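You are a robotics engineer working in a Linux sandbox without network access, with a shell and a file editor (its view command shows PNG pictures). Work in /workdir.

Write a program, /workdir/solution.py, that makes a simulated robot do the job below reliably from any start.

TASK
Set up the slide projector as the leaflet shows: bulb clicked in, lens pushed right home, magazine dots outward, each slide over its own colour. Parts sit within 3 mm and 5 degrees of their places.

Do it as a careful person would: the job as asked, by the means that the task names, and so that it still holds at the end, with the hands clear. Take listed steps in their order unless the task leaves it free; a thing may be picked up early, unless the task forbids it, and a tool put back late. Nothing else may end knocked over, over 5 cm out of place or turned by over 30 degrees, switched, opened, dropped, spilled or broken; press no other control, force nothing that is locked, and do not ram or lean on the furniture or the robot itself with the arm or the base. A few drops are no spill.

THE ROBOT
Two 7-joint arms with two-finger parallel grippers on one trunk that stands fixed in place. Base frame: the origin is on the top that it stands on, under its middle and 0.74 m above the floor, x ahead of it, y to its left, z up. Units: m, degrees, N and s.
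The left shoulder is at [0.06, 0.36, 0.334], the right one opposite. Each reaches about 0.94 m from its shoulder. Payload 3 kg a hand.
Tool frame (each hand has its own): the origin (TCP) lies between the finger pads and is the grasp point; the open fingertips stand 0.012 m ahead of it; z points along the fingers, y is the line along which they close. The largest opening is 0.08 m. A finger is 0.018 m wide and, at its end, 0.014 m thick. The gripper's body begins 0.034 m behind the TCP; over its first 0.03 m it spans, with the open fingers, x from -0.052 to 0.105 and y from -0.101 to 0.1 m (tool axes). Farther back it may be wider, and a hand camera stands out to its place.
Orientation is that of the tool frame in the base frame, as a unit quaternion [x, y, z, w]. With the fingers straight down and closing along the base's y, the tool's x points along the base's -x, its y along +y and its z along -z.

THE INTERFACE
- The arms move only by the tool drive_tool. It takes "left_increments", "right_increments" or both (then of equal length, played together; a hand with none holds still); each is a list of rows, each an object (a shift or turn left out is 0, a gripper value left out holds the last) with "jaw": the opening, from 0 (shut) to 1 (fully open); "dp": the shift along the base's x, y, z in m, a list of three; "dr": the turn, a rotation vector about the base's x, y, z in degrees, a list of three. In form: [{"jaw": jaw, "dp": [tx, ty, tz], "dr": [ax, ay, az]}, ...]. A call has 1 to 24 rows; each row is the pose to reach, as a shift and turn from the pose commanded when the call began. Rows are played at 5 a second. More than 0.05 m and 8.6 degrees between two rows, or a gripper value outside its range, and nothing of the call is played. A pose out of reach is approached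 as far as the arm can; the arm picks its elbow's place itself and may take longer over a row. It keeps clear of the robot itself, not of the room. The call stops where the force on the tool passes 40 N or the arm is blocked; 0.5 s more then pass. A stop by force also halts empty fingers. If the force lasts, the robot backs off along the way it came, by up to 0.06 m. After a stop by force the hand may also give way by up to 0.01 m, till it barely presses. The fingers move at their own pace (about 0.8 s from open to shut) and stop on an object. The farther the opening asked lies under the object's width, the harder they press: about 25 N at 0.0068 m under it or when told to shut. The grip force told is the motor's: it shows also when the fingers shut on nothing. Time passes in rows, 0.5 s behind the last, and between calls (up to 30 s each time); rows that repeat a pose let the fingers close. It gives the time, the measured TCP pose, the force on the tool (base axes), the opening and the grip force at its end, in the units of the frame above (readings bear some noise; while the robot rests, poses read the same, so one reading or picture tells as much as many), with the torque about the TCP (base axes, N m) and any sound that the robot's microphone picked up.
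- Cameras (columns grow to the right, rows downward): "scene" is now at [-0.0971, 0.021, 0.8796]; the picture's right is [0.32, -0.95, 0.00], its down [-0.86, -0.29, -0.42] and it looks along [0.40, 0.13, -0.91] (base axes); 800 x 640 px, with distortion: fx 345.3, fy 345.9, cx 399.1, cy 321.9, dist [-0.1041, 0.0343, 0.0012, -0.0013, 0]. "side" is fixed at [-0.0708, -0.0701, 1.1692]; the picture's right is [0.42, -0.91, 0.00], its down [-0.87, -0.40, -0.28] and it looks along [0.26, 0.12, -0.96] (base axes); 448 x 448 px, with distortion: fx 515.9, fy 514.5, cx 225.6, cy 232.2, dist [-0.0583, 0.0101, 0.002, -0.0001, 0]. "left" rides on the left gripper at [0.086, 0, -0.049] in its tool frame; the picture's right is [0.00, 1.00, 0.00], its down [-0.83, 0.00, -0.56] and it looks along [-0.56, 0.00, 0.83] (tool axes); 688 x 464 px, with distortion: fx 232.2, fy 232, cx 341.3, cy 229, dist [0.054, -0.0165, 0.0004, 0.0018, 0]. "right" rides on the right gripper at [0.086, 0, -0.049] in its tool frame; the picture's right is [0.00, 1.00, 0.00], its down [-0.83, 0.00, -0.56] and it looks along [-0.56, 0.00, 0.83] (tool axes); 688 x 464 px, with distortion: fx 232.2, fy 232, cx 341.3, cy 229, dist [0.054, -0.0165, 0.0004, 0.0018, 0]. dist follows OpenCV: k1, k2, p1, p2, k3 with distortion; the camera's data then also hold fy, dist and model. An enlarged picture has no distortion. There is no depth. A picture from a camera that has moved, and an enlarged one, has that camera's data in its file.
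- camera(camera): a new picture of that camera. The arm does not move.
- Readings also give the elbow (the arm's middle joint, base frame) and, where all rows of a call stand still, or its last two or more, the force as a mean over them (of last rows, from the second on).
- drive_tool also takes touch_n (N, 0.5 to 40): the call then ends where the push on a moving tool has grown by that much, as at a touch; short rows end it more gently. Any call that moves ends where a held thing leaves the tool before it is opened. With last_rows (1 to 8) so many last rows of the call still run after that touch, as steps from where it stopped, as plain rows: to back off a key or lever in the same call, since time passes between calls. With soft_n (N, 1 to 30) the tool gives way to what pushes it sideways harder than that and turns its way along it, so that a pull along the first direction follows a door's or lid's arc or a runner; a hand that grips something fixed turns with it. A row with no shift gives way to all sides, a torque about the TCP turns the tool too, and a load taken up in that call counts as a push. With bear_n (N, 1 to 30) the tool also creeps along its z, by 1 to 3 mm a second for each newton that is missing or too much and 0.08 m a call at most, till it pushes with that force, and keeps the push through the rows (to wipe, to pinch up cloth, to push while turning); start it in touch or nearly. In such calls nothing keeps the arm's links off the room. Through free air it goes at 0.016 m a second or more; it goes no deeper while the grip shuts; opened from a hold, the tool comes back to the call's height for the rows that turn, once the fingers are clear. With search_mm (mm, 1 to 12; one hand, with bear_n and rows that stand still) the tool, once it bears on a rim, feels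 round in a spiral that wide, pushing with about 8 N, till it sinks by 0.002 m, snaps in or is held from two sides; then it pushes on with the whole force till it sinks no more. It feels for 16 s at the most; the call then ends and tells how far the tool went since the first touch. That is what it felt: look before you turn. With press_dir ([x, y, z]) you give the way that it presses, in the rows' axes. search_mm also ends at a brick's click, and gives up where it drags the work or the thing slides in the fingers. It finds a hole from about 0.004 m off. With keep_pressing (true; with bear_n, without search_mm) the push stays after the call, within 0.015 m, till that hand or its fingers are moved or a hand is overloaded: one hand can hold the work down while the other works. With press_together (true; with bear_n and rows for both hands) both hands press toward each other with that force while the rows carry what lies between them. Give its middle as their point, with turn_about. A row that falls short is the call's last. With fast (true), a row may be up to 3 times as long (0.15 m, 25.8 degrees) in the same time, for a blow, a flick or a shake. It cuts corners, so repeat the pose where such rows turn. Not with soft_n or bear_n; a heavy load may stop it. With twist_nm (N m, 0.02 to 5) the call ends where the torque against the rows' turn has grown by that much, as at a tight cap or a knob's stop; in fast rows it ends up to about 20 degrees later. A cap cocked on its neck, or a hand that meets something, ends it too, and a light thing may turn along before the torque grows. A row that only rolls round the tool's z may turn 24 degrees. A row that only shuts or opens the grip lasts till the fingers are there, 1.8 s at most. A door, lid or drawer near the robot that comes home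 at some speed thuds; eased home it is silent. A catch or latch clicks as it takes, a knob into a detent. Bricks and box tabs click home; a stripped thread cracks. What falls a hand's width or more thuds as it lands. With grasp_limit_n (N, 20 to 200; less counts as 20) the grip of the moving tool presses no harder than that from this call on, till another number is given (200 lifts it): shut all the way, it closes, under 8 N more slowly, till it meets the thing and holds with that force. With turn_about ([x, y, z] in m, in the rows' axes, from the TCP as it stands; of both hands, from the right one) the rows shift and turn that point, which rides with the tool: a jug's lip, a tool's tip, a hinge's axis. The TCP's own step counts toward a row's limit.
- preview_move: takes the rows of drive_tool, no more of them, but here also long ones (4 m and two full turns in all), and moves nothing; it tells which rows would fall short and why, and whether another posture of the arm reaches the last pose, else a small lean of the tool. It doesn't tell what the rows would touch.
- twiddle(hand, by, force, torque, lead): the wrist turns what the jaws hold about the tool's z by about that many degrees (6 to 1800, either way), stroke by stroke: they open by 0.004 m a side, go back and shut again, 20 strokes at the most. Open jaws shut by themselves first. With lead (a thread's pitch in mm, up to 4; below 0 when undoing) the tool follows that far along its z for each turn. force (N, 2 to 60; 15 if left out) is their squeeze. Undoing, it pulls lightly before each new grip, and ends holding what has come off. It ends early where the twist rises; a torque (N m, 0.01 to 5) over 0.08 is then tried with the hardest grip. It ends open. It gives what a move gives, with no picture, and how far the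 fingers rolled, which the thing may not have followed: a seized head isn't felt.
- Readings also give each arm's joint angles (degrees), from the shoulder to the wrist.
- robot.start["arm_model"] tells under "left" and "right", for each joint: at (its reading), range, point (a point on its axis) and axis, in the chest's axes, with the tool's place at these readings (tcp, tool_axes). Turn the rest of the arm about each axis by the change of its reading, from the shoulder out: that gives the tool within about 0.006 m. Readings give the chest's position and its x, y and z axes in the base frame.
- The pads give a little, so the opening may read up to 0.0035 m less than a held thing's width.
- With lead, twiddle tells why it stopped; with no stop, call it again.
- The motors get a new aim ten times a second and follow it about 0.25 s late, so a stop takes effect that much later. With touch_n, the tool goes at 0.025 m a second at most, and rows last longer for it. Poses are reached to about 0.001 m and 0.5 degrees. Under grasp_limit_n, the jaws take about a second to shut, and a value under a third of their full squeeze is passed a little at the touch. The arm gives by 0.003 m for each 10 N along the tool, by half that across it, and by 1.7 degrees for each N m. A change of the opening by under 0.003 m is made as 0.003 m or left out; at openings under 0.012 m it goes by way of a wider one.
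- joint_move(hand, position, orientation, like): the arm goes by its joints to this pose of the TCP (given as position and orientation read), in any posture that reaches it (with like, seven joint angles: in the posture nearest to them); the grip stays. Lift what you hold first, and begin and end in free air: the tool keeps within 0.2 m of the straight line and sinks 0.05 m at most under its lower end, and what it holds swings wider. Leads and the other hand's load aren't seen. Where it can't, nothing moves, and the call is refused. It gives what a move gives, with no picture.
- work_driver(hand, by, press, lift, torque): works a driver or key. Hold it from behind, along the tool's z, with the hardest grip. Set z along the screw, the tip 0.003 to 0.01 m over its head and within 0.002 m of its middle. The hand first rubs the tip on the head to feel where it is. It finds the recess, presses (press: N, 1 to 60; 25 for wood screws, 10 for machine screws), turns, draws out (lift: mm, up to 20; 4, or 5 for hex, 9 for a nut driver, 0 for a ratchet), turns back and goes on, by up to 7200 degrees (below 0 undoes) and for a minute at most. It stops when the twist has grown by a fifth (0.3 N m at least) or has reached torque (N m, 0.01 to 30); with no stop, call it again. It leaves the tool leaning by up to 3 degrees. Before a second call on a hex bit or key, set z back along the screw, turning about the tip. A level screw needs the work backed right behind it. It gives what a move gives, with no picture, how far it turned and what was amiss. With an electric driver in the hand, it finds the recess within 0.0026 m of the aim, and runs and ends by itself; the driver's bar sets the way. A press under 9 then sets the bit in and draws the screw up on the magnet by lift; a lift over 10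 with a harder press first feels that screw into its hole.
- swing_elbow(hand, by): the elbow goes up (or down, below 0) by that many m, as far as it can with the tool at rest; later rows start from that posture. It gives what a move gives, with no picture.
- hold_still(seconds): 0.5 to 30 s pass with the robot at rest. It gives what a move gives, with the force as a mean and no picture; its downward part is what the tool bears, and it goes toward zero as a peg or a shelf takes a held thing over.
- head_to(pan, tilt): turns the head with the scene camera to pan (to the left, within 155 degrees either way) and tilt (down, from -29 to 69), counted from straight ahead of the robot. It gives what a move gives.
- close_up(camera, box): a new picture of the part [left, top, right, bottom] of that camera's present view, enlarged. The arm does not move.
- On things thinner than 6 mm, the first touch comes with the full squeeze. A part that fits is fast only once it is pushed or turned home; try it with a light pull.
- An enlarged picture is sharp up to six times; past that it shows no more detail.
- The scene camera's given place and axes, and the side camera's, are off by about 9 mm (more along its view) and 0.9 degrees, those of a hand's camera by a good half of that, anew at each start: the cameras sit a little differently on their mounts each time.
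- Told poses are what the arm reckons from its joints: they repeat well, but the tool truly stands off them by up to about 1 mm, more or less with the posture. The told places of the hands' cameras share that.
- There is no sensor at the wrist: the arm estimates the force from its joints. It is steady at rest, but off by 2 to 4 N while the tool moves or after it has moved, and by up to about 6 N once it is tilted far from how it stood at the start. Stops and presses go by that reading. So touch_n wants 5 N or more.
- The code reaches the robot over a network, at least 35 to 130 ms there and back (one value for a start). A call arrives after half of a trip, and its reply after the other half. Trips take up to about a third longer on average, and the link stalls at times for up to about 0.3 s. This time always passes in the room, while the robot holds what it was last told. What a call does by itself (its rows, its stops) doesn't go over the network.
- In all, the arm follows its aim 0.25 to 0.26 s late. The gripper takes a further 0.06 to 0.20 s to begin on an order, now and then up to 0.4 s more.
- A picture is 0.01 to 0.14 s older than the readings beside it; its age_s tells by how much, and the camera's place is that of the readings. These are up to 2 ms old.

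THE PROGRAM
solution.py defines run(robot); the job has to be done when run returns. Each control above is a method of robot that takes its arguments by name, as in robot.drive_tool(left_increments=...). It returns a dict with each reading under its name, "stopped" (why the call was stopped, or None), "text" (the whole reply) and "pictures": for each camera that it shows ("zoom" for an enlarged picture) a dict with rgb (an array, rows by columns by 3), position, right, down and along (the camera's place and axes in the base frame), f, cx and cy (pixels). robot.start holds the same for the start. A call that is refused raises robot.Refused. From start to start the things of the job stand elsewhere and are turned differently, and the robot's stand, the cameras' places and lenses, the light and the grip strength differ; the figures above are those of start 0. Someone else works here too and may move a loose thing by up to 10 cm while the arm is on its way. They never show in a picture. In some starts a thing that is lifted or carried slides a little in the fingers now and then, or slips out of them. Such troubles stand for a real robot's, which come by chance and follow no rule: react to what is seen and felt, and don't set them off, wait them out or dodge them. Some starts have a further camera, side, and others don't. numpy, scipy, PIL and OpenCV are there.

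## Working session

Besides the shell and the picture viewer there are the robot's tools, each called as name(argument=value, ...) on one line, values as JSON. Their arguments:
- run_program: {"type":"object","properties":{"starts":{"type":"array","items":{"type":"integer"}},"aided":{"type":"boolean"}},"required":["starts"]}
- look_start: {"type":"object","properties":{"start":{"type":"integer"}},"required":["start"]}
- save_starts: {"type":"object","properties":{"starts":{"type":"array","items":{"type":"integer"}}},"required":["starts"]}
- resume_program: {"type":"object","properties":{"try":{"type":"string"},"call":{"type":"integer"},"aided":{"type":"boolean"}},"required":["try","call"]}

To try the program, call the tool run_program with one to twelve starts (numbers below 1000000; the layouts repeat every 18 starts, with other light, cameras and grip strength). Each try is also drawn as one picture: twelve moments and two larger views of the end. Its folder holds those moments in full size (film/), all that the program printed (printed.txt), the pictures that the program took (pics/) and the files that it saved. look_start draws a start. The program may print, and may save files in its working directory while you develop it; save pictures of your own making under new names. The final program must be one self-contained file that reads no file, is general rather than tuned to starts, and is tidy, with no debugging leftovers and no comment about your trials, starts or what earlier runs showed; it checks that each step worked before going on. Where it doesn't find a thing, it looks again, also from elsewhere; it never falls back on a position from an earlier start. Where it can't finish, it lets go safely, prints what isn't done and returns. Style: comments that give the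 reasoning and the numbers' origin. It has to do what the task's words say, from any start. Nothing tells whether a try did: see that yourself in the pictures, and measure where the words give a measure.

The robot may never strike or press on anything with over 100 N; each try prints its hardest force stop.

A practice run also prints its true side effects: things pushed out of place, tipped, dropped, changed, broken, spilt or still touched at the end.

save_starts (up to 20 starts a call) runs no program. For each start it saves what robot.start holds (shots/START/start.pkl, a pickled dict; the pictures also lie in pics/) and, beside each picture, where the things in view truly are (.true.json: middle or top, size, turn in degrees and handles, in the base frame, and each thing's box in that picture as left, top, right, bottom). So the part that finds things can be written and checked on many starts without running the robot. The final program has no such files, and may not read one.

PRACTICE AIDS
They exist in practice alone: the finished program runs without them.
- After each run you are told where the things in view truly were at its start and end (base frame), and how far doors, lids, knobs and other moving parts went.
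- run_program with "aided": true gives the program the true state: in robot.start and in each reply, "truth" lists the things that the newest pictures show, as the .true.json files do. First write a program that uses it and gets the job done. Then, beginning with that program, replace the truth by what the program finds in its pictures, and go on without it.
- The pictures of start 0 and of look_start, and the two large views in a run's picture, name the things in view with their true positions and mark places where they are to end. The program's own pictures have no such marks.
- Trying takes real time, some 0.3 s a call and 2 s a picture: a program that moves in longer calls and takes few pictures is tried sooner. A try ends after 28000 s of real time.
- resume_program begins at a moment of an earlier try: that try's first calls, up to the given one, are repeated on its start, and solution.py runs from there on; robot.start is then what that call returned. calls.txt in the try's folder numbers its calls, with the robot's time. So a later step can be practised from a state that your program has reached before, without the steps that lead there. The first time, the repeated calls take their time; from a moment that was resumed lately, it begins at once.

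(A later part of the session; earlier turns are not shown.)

View /workdir/v/a.png

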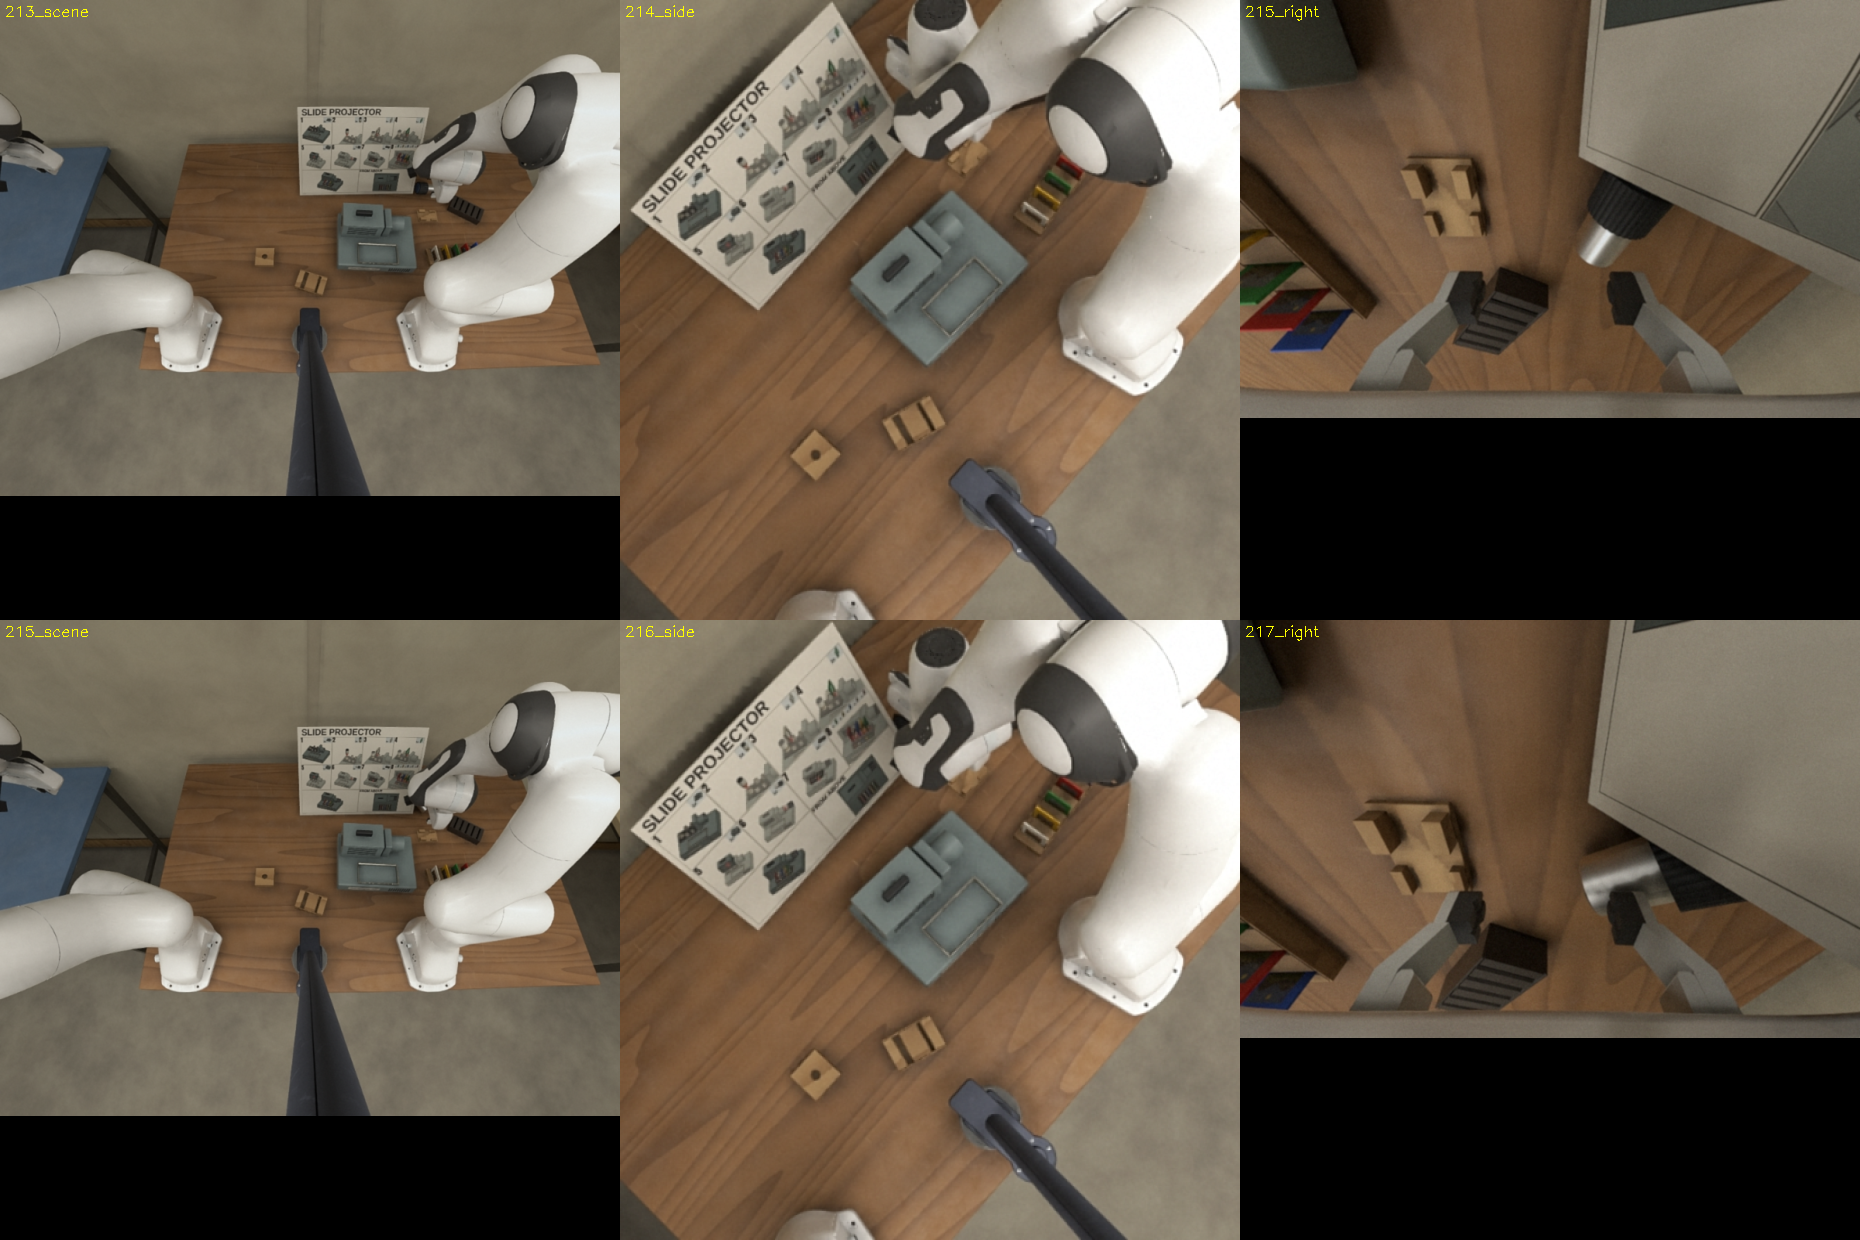

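```bash
cd /workdir; wc -l src/*.py; cat ed.py; cat build.py; cat src/search.py
```

```text
   283 src/edges.py
    23 src/head.py
   489 src/job.py
   152 src/kin.py
   211 src/kit.py
   205 src/parts.py
   332 src/plan.py
   174 src/rig.py
   273 src/room.py
   429 src/scout.py
   160 src/search.py
  2731 total
def sub(f,*pairs):
    f='/workdir/src/'+f+'.py' if '.' not in f else f
    s=open(f).read()
    for a,b in pairs:
        assert s.count(a)>=1,(f,a)
        s=s.replace(a,b)
    open(f,'w').write(s)
def span(f,a,b,new):
    f='/workdir/src/'+f+'.py' if '.' not in f else f
    s=open(f).read(); i=s.index(a); j=s.index(b,i) if b else len(s)
    open(f,'w').write(s[:i]+new+s[j:])
import sys,json,glob
mods='head kin room edges parts search rig kit plan scout job'.split()
src=''.join(open(f'src/{m}.py').read() for m in mods)
def load(s): return json.load(open('layouts.json'))[str(s)]
for tail in sys.argv[1:]:
    src+=open(tail).read().replace('%LAYOUT%',repr({s:load(s) for s in range(18)}))
open('solution.py','w').write(src)


# ---------------------------------------------------------------- finding things by their colours
WOOD = np.float32([140, 98, 66])  # each picture is balanced so that the table shows this colour
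# Brightness, warmth and greenness of each colour in such pictures, and how widely each of them scatters.
PAINTS = {"wood": (4.65, 0.69, 0.02, 0.35, 0.13, 0.05), "pine": (4.95, 0.64, 0.045, 0.18, 0.1, 0.05),
          "hole": (4.1, 0.65, 0.03, 0.35, 0.25, 0.08), "enamel": (4.9, 0.03, 0.04, 0.35, 0.12, 0.06),
          "black": (4.1, 0.17, 0, 0.3, 0.2, 0.06), "steel": (5.15, 0.2, 0.01, 0.55, 0.18, 0.06),
          "glass": (4.67, 0.25, 0.015, 0.45, 0.22, 0.06), "brass": (4.45, 1.08, 0.22, 0.6, 0.35, 0.12),
          "grey": (4.95, 0.26, 0.03, 0.4, 0.13, 0.06), "jade": (4.55, 0.03, 0.37, 0.4, 0.17, 0.13),
          "red": (4.35, 1.2, -0.42, 0.5, 0.35, 0.18), "white": (5.3, 0.23, 0.01, 0.35, 0.15, 0.06),
          "blue": (4.5, -0.6, -0.15, 0.5, 0.4, 0.15), "yellow": (4.8, 1.3, 0.36, 0.5, 0.4, 0.16),
          "green": (4.4, 0.22, 0.5, 0.5, 0.2, 0.18), "lining": (4.5, 0.03, 0.04, 0.7, 0.15, 0.06)}
VIVID = ("red", "blue", "yellow", "green", "brass")  # close to, these look purer still
RIVALS = {"green": "jade", "jade": "green", "white": "grey", "grey": "white"}  # these are easily mistaken
BALL = unit([v for v in itertools.product((-1, 0, 1), repeat=3) if any(v)])  # points all round a unit ball


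class Colours:
    """A picture read by its colours. What the robot and the known things cover is blotted out."""

    def __init__(self, shot):
        self.shot, self.maps = shot, {}
        pixels = shot.rgb[::4, ::4].reshape(-1, 3).astype(np.float32)
        r, g, b = np.log(pixels + 5).T
        wood = (r - b > 0.45) & (r - b < 1.2) & (abs(g - (r + b) / 2) < 0.12)
        gain = WOOD / np.median(pixels[wood], 0) if wood.mean() > 0.03 else 1.15
        r, g, b = np.moveaxis(np.log(cv2.GaussianBlur(shot.rgb.astype(np.float32), (0, 0), 0.7) * gain + 12), -1, 0)
        self.channels = np.dstack([(r + g + b) / 3, r - b, g - (r + b) / 2])
        self.glare = np.float32(0.8) * (shot.rgb.min(-1) > 245)  # metal may mirror the lamp
        self.covered = np.zeros(shot.rgb.shape[:2], np.uint8)
        self.uncover()

    def uncover(self):
        """Leave only the robot blotted out."""
        self.covered[:] = 0
        self.cover(self.shot.boxes + FRAME_BOXES)
        for *centre, radius in self.shot.balls:
            self.blot(centre + 1.15 * radius * BALL, self.covered)

    def blot(self, points, mask):
        """Mark in a mask what lies within the outline of these points."""
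        if (apply(inv(self.shot.pose), points)[:, 2] > 0.01).any():
            pixels = np.clip(self.shot.project(points), -2e4, 2e4).astype(np.int32)
            cv2.fillConvexPoly(mask, cv2.convexHull(pixels), 1)
        return mask

    def cover(self, boxes, margin=0.001):
        for T, half in boxes:
            self.blot(apply(T, SIGNS * (half + margin)), self.covered)

    def likeness(self, colour):
        """A map of how well the pixels match a colour, 0 to 1."""
        if colour not in self.maps:
            like = self.nearness(colour)
            if colour in RIVALS:
                like = like * np.minimum(like / self.nearness(RIVALS[colour]), 1)
            self.maps[colour] = np.maximum(like, self.glare) if colour in ("grey", "steel") else like
        return self.maps[colour]

    def nearness(self, colour):
        middle, scatter = np.float32(PAINTS[colour]).reshape(2, 3)
        hue, channels = middle / scatter * np.float32([0, 1, 1]), self.channels / scatter
        if colour in VIVID:
            channels[..., 1:] /= np.maximum(channels @ hue / (hue @ hue), 1)[..., None]
        return 1 / (1 + np.square(np.square(channels - middle / scatter) @ np.ones(3, np.float32)) / 3)

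    def table(self):
        """Two opposite corners of the table, a little inside its edges, from the wide stretches of wood in the picture."""
        wood = (cv2.blur(self.likeness("wood"), (9, 9)) > 0.4).astype(np.uint8)
        wood = cv2.morphologyEx(wood, cv2.MORPH_OPEN, np.ones((35, 35)))
        _, labels, sizes, _ = cv2.connectedComponentsWithStats(wood)
        wood &= (sizes[:, 4] > 0.05 * wood.sum())[labels]
        points = np.vstack([self.shot.on_level(np.argwhere(wood)[::50, ::-1], 0), *FOOT.values()])[:, :2]
        return np.maximum(points.min(0) + 0.025, [-0.03, -0.8]), np.minimum(points.max(0) - 0.025, [0.9, 0.8])

    def plain(self):
        """Where the picture shows wood with no more contrast than its grain has."""
        contrast = cv2.morphologyEx(self.channels[..., 0], cv2.MORPH_GRADIENT, np.ones((7, 7)))
        return (self.likeness("wood") > 0.3) & (contrast < 0.3) & (self.covered == 0)

    def shown(self, colour, points):
        """For each row of points, how well they show a colour. Where they are covered, that counts a little."""
        column, row = np.moveaxis(np.clip(self.shot.project(points), 0, self.shot.size - 1).round().astype(int), -1, 0)
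        likeness = self.likeness(colour.split()[-1])[row, column]
        if colour.startswith("not "):
            return np.where(self.covered[row, column], np.maximum(1 - likeness, 0.7), 1 - likeness).mean(-1)
        return np.where(self.covered[row, column], 0.2 + 0.2 * likeness, likeness).mean(-1)

    def match(self, shape, poses):
        """How well a shape shows its colours at each of these poses."""
        match = np.ones(len(poses))
        for colour, spots in shape.spots.items():
            alive = match > 0.1
            match[alive] *= self.shown(colour, spots @ poses[alive, :3, :3].transpose(0, 2, 1) + poses[alive, None, :3, 3])
        return match

    def explained(self, colour, points):
        """Of the pixels in this colour that lie in or near the outline of these points, the share inside it."""
        shows = (self.likeness(colour) > 0.3) > self.covered
        inside, near = (np.count_nonzero(self.blot(some, np.zeros_like(self.covered)) & shows)
                        for some in (points, points.mean(0) + 0.045 * BALL))
        return (inside + 10) / (near + 10)

    def candidates(self, shape, stance, area, most=5):
        """The poses in this stance, between these two corners of an area, that match best: (match, pose)."""
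        def posed(places):
            poses = np.tile(SAME, (len(places), 1, 1))
            poses[:, :2, 3], poses[:, :3, :3] = places[:, :2], Rotation.from_rotvec(places[:, 2:] * Z).as_matrix()
            return poses @ stance

        colour, key = shape.key[0], apply(stance, shape.key[1])
        size = np.linalg.norm(np.vstack(list(shape.spots.values())), axis=1).max()
        step, yaws = min(size / 10, 0.015), np.radians(np.arange(0, 360, 10))
        seeds = self.shot.on_level(np.argwhere((self.likeness(colour) > 0.4) > self.covered)[:, ::-1], key[2])[:, :2]
        seeds = seeds[((seeds > area[0]) & (seeds < area[1])).all(1)]
        cells, index, counts = np.unique(np.round(seeds / step) @ [1, 1e4], return_inverse=True, return_counts=True)
        if not len(cells):
            return []
        seeds = np.column_stack([np.bincount(index, seeds[:, i]) / counts for i in (0, 1)])
        yaws, seeds = np.tile(yaws, len(seeds)), np.repeat(seeds, len(yaws), 0)
        c, s = np.cos(yaws), np.sin(yaws)
        places = np.column_stack([seeds[:, 0] - c * key[0] + s * key[1], seeds[:, 1] - s * key[0] - c * key[1], yaws])
        match = np.concatenate([self.match(shape, posed(some)) for some in np.array_split(places, len(places) // 5000 + 1)])
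        rng, found = np.random.default_rng(0), []
        while len(found) < most and match.max() > 0.14:
            best = places[np.argmax(match)]
            match[np.linalg.norm(places[:, :2] - best[:2], axis=1) < size / 2] = 0
            for narrow in (1, 0.6, 0.3):
                tries = best + np.vstack([O, rng.normal(size=(150, 3))]) * [step, step, 0.1] * narrow
                matches = self.match(shape, posed(tries))
                best = tries[np.argsort(-matches)[:8]].mean(0)
            found.append((matches.max(), posed(best[None])[0]))
        return found

    def outlines(self, shape, stance, area, step=0.0012):
        """The same for a plate that lies flat, by the lines of its upper face alone, since metal may look any shade."""
        rows = np.vstack(shape.rows)
        points, along = apply(stance, rows[:, :3]), rows[:, 3:6] @ stance[:3, :3].T
        top = points[:, 2].max()
        upper = (points[:, 2] > top - 0.0015) & (abs(along[:, 2]) < 0.1)
        view = self.shot.on_level(self.shot.size * (SIGNS[:4, 1:] > 0), top)[:, :2]
        x, y = map(np.arange, np.maximum(area[0], view.min(0)), np.minimum(area[1], view.max(0)), [step] * 2)
        if min(len(x), len(y)) < 2:
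            return []
        grid = np.stack(np.meshgrid(x, y, top), -1)[:, :, 0]
        pixels = self.shot.project(grid)
        plan = self.shot.sample(cv2.GaussianBlur(self.shot.channels, (0, 0), 0.4 * step * self.shot.f / self.shot.eye[2]), pixels)
        # A direction is squared as a complex number, so that it doesn't matter which side of a line is brighter.
        lines = np.square((cv2.Sobel(plan, -1, 1, 0) + 1j * cv2.Sobel(plan, -1, 0, 1)) / 4).sum(-1)
        lines *= ((pixels > 0) & (pixels < self.shot.size)).all(-1) / (abs(lines) + 0.06 ** 2)
        found = []
        for yaw in np.radians(range(0, 180, 6)):
            at, way = ((some[upper, 0] + 1j * some[upper, 1]) * np.exp(1j * yaw) for some in (points / step, along))
            pattern = np.zeros((69, 69), complex)
            np.add.at(pattern, (np.int32(at.imag + 34.5), np.int32(at.real + 34.5)), -way ** 2 / len(way))
            score = sum(cv2.filter2D(np.float32(half(lines)), -1, cv2.GaussianBlur(np.float32(half(pattern)), (0, 0), 0.7),
                                     borderType=cv2.BORDER_CONSTANT) for half in (np.real, np.imag))
            found.append((score.max(), shift(*grid.reshape(-1, 3)[np.argmax(score), :2]) @ turn("z", np.degrees(yaw)) @ stance))
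        return [guess for guess in sorted(found, key=lambda guess: -guess[0])[:2] if guess[0] > 0.5]  # chance gives up to a half
```

```bash
cd /workdir; cat src/rig.py; cat t81.py; cat dv.py
```

```text
# ---------------------------------------------------------------- the robot's controls
class Setback(Exception):
    """A step didn't work; the job looks at things anew and goes on from what it finds."""


class Hitch(Setback):
    """A setback that has left the things on the table as they were."""


class Rig:
    """Moves and pictures in terms of poses."""

    def __init__(self, robot):
        self.robot, self.read = robot, dict(robot.start)
        self.lens = robot.start["pictures"]
        self.mount = {hand: inv(self.tool(hand)) @ told_pose(self.lens[hand]) for hand in OTHER}
        self.head, self.mount["scene"] = told_pose(self.lens["scene"]), np.eye(4)
        self.rested, self.head_aligned = True, False
        self.sounds = []

    def do(self, control, **arguments):
        try:
            reply = getattr(self.robot, control)(**arguments)
        except self.robot.Refused as refusal:
            raise Setback(f"{control} was refused: {refusal}")
        self.read.update(reply)
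        self.sounds += re.findall(r"\w+", str(reply.get("heard", "")))
        self.rested = control == "hold_still" or (control == "close_up" and self.rested)
        return reply

    def tool(self, hand):
        rotation = Rotation.from_quat(self.read[hand + "_orientation"]).as_matrix()
        return pose(self.read[hand + "_position"], rotation)

    def angles(self, hand):
        return np.array(self.read[hand + "_joint angles"], float)

    def width(self, hand):
        return self.read[hand + "_width"]

    def rest(self):
        """Let the arms settle, so that readings and pictures belong together."""
        if not self.rested:
            self.do("hold_still", seconds=0.6)

    def jaws(self, hand, width):
        self.do("drive_tool", **{hand + "_increments": [{"jaw": float(np.clip(width / 0.08, 0, 1))}] * 2})

    @staticmethod
    def rows(start, poses):
        return [{"dp": (T[:3, 3] - start[:3, 3]).tolist(),
                 "dr": Rotation.from_matrix(T[:3, :3] @ start[:3, :3].T).as_rotvec(degrees=True).tolist()} for T in poses]

    def can_reach(self, hand, poses):
        """Whether the arm's own control would take the tool through these poses."""
        reply = self.robot.preview_move(**{hand + "_increments": self.rows(self.tool(hand), poses)})
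        return not reply.get(hand + " hand would fall short")

    def glide(self, hand, goals, step=0.02, **options):
        """Move the tool straight through these poses, `step` m a row. Gives why it didn't get there, or None."""
        way = [self.tool(hand)]
        for goal in goals:
            start = way[-1]
            distance, angle = apart(start, goal)
            n = max(1, int(np.ceil(max(distance / step, angle / 4))))
            way += [between(start, goal, (i + 1) / n) for i in range(n)]
        for first in range(0, len(way) - 1, 24):
            reply = self.do("drive_tool", **{hand + "_increments": self.rows(way[first], way[first + 1:first + 25])}, **options)
            trouble = reply["stopped"] or next((reply[key] for key in reply if "out of reach" in key), None)
            if trouble:
                return trouble
        return None

    def bend(self, hand, angles):
        T = tool_pose(hand, angles)
        return self.do("joint_move", hand=hand, position=T[:3, 3].tolist(), like=angles.tolist(),
                       orientation=Rotation.from_matrix(T[:3, :3]).as_quat().tolist())["stopped"]

    def swing(self, hand, goal):
        """Go to a posture by the joints, in steps short enough to leave the arm no other way."""
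        start = self.angles(hand)
        n = max(1, int(np.ceil(np.abs(goal - start).max() / 60)))
        for i in range(n):
            line = start + (goal - start) * np.linspace(i, i + 1, 13)[:, None] / n
            try:
                trouble = self.bend(hand, line[-1])
            except Setback:
                # Close to the robot itself, rows still go where a move by the joints is refused.
                trouble = self.glide(hand, link_frames(hand, line[1:])[:, 7])
            if trouble and ("force" in trouble or "blocked" in trouble):
                self.bend(hand, line[0])  # it mustn't stay leaning on what it met
            if trouble:
                raise Setback(f"the {hand} arm didn't get there: {trouble}")

    def zoom(self, camera, T, points):
        """An enlarged picture of these points by a camera that stands at T."""
        lens = self.lens[camera]
        local = apply(inv(T), points)
        local[:, 2] = np.maximum(local[:, 2], 0.3 * np.linalg.norm(local, axis=1))
        size = np.array(np.shape(lens["rgb"])[1::-1])
        pixels = np.clip(local[:, :2] / local[:, 2:] * lens["f"] + [lens["cx"], lens["cy"]], 0, size)
        # Past six times there is no more detail.
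        half = size / 2 * np.clip((np.ptp(pixels, axis=0) / size).max() * 1.06, 1 / 6, 1)
        middle = np.clip((pixels.min(0) + pixels.max(0)) / 2, half, size - half)
        limits = np.round([*(middle - half), *(middle + half)]).astype(int).tolist()
        return self.do("close_up", camera=camera, box=limits)["pictures"]["zoom"]

    def camera_pose(self, camera):
        """A hand camera's place follows from the tool's reading, which is truer than its told place."""
        return self.tool(camera) @ self.mount[camera] if camera in OTHER else self.head @ self.mount[camera]

    def framed(self, camera, picture):
        """The picture with its camera's place, and with the parts of the robot that may be in the way."""
        shot = Shot(picture, self.camera_pose(camera))
        for hand in OTHER:
            boxes = hand_boxes(self.width(hand))[len(HAND_BOXES) if hand == camera else 0:]
            shot.boxes += [(T, half + 0.001) for T, half in placed(self.tool(hand), boxes)]
            balls = np.column_stack([arm_balls(link_frames(hand, self.angles(hand)))[0], BALLS[:, 3]])
            shot.balls = np.vstack([shot.balls, balls[BALL_LINK < (4 if hand == camera else 7)]])
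        shot.balls = np.vstack([shot.balls, FRAME_BALLS[FRAME_BALLS[:, 2] < 0.7]])
        return shot

    def shot(self, camera, points):
        """An enlarged picture of these points."""
        self.rest()
        return self.framed(camera, self.zoom(camera, self.camera_pose(camera), points))

    def align(self, camera, shape, pictures, T, passes):
        """Find how a camera really sits, from where it shows a part of the robot whose pose is T.

        Each pass has a spread, a reach and a blur. The error is largest along the view, so the fit starts anew
        from farther and nearer until it finds over half of the edges; a false fit finds a third at most.
        """
        told = inv(T) @ self.camera_pose(camera)
        shots = [Shot(picture, told) for picture in pictures]
        rng = np.random.default_rng(0)
        for attempt in range(30):
            seems = told @ pose(rng.normal(size=3) * passes[0][0][:3] * (attempt > 0)) @ inv(told)
            for spread, reach, blur in passes:
                seems, found, _ = fit(shape, seems, shots, spread, reach, axes=seems @ told, blur=blur)
            if found > 0.55:
                self.mount[camera] = self.mount[camera] @ inv(told) @ inv(seems) @ told
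                return True
        return False

    def calibrate(self, hand):
        """Align a hand's camera by the open fingers. It is off by some 5 mm and half a degree."""
        self.rest()
        tool, w = self.tool(hand), self.width(hand) * 500
        fingers = [corners(placed(tool, [box(-10, 10, side * (w - 6), side * (w + 30), -24, 18)])) for side in (1, -1)]
        pictures = [self.zoom(hand, self.camera_pose(hand), finger) for finger in fingers]
        return self.align(hand, fingers_shape(w / 500), pictures, tool,
                          [([0.004, 0.004, 0.008, 0.4, 0.4, 0.4], 0.009, 0.00025), ([0.002] * 3 + [0.3] * 3, 0.0008, 0.0001)])

    def overview(self):
        """The table from the head, at about a pixel for a millimetre, pieced together from four enlarged pictures."""
        self.rest()
        f, size = 900, np.array([1600, 1000])
        whole = np.zeros((size[1], size[0], 3), np.uint8)
        for side in itertools.product((-1, 1), repeat=2):
            rays = np.array([[0, 0, 1], [*(size * side / 2 / f), 1]]) - np.append(side, 0) * [[0.02], [0]]
            picture = self.zoom("scene", np.eye(4), rays)
            k = f / picture["f"]
            warp = np.array([[k, 0, size[0] / 2 - k * picture["cx"]], [0, k, size[1] / 2 - k * picture["cy"]]])
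            cv2.warpAffine(np.asarray(picture["rgb"]), warp, tuple(size), whole, borderMode=cv2.BORDER_TRANSPARENT)
        self.head = told_pose(picture)
        picture = {"rgb": whole, "f": f, "cx": size[0] / 2, "cy": size[1] / 2}
        if not self.head_aligned:
            # The head's camera is off by some 9 mm and 0.9 degrees; the arms' feet put that right.
            self.head_aligned = self.align("scene", feet_shape(), [picture], np.eye(4), [
                ([0.008, 0.008, 0.009] + [0.55] * 3, 0.025, 0.0007), ([0.003] * 3 + [0.3] * 3, 0.006, 0.0007)])
        return self.framed("scene", picture)
from dv import *
import glob,re
np.set_printoptions(precision=2, suppress=True, linewidth=200)
seen={}
for d in sorted(glob.glob('runs/*_start*'))+sorted(glob.glob('shots/*')):
    s=int(re.findall(r'\d+',d)[-1])
    if s not in seen and os.path.exists(d+'/pics/000_left.png'): seen[s]=d
out=[]
for s,d in sorted(seen.items()):
    for cam in ('scene','left','right'):
        j=json.load(open(f'{d}/pics/000_{cam}.json')); rgb=cv2.imread(f'{d}/pics/000_{cam}.png')[...,::-1]
        sh=Shot(dict(j,rgb=rgb),told_pose(j))
        g=np.stack(np.meshgrid(np.arange(0.1,0.6,0.005),np.arange(-0.55,0.55,0.005),0.0),-1).reshape(-1,3)
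        px=sh.project(g); ok=((px>0)&(px<sh.size-1)).all(1)&(apply(inv(sh.pose),g)[:,2]>0.05)
        if ok.sum()<500: continue
        p=rgb[px[ok,1].astype(int),px[ok,0].astype(int)].astype(np.float32)
        r,gg,b=np.log(p+5).T; w=r-b; gr=gg-(r+b)/2
        hi=np.percentile(w,85); m=(w>hi-0.15)&(w<hi+0.15)
        out.append((s,cam,np.median(w[m]),np.median(gr[m]),np.median(p[m],0),m.mean()))
pickle.dump(out,open('woods.pkl','wb'))
w=np.array([o[2] for o in out]); g=np.array([o[3] for o in out])
print(len(out),np.percentile(w,[0,1,5,25,50,75,95,99,100]),np.percentile(g,[0,1,5,25,50,75,95,99,100]))
for o in sorted(out,key=lambda o:o[2])[:16]+sorted(out,key=lambda o:o[2])[-6:]+sorted(out,key=lambda o:-abs(o[3]))[:10]: print(o[0],o[1],'%.2f %.2f'%o[2:4],o[4],'%.2f'%o[5])
from dev import *
import dev; everything(); from dev import *
exec(open('devtail.py').read().split('_measure = ')[0].replace("LOG = open('log.txt', 'w')","LOG=sys.stdout").replace('def print','def _print'))
LAY=json.load(open('layouts.json'))
def truths(d,start):
    tr=dict(truth_pose(t,t.get('azimuth',0)) for t in LAY[str(start%18)].values())
    tr.update(dict(truth_pose(t) for t in d.get('truth') or [] if 'yaw' in t and NAMES.get(t['name'],t['name'])!='bulb')); return tr
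def loadstate(f):
    d=pickle.load(open(f,'rb')); rig=Rig.__new__(Rig); rig.read,rig.mount,rig.head=d['read'],d['mount'],d['head']; rig.rested=True
    J=Job(rig)
    for n,q in d['parts'].items():
        p=J.kit[n]
        for k in 'T level sure fast last decoys seat'.split(): setattr(p,k,q[k])
        p.holder=J.kit.get(q['holder'],q['holder'])
        if q['grip']: p.grip=(p.grips+p.spare+[Grip(*q['grip'])])[q['gi']]
    J.walls,J.bare,J.failures,J.area,J.table=d['walls'],d['bare'],d['failures'],d['area'],d['table']; J.racks={J.kit[n]:b for n,b in d['racks'].items()}
    J.doubt=d.get('doubt',J.doubt*0.1)
    return J
def gi(p,g): return ([x is g for x in p.grips+p.spare]+[True]).index(True)
```

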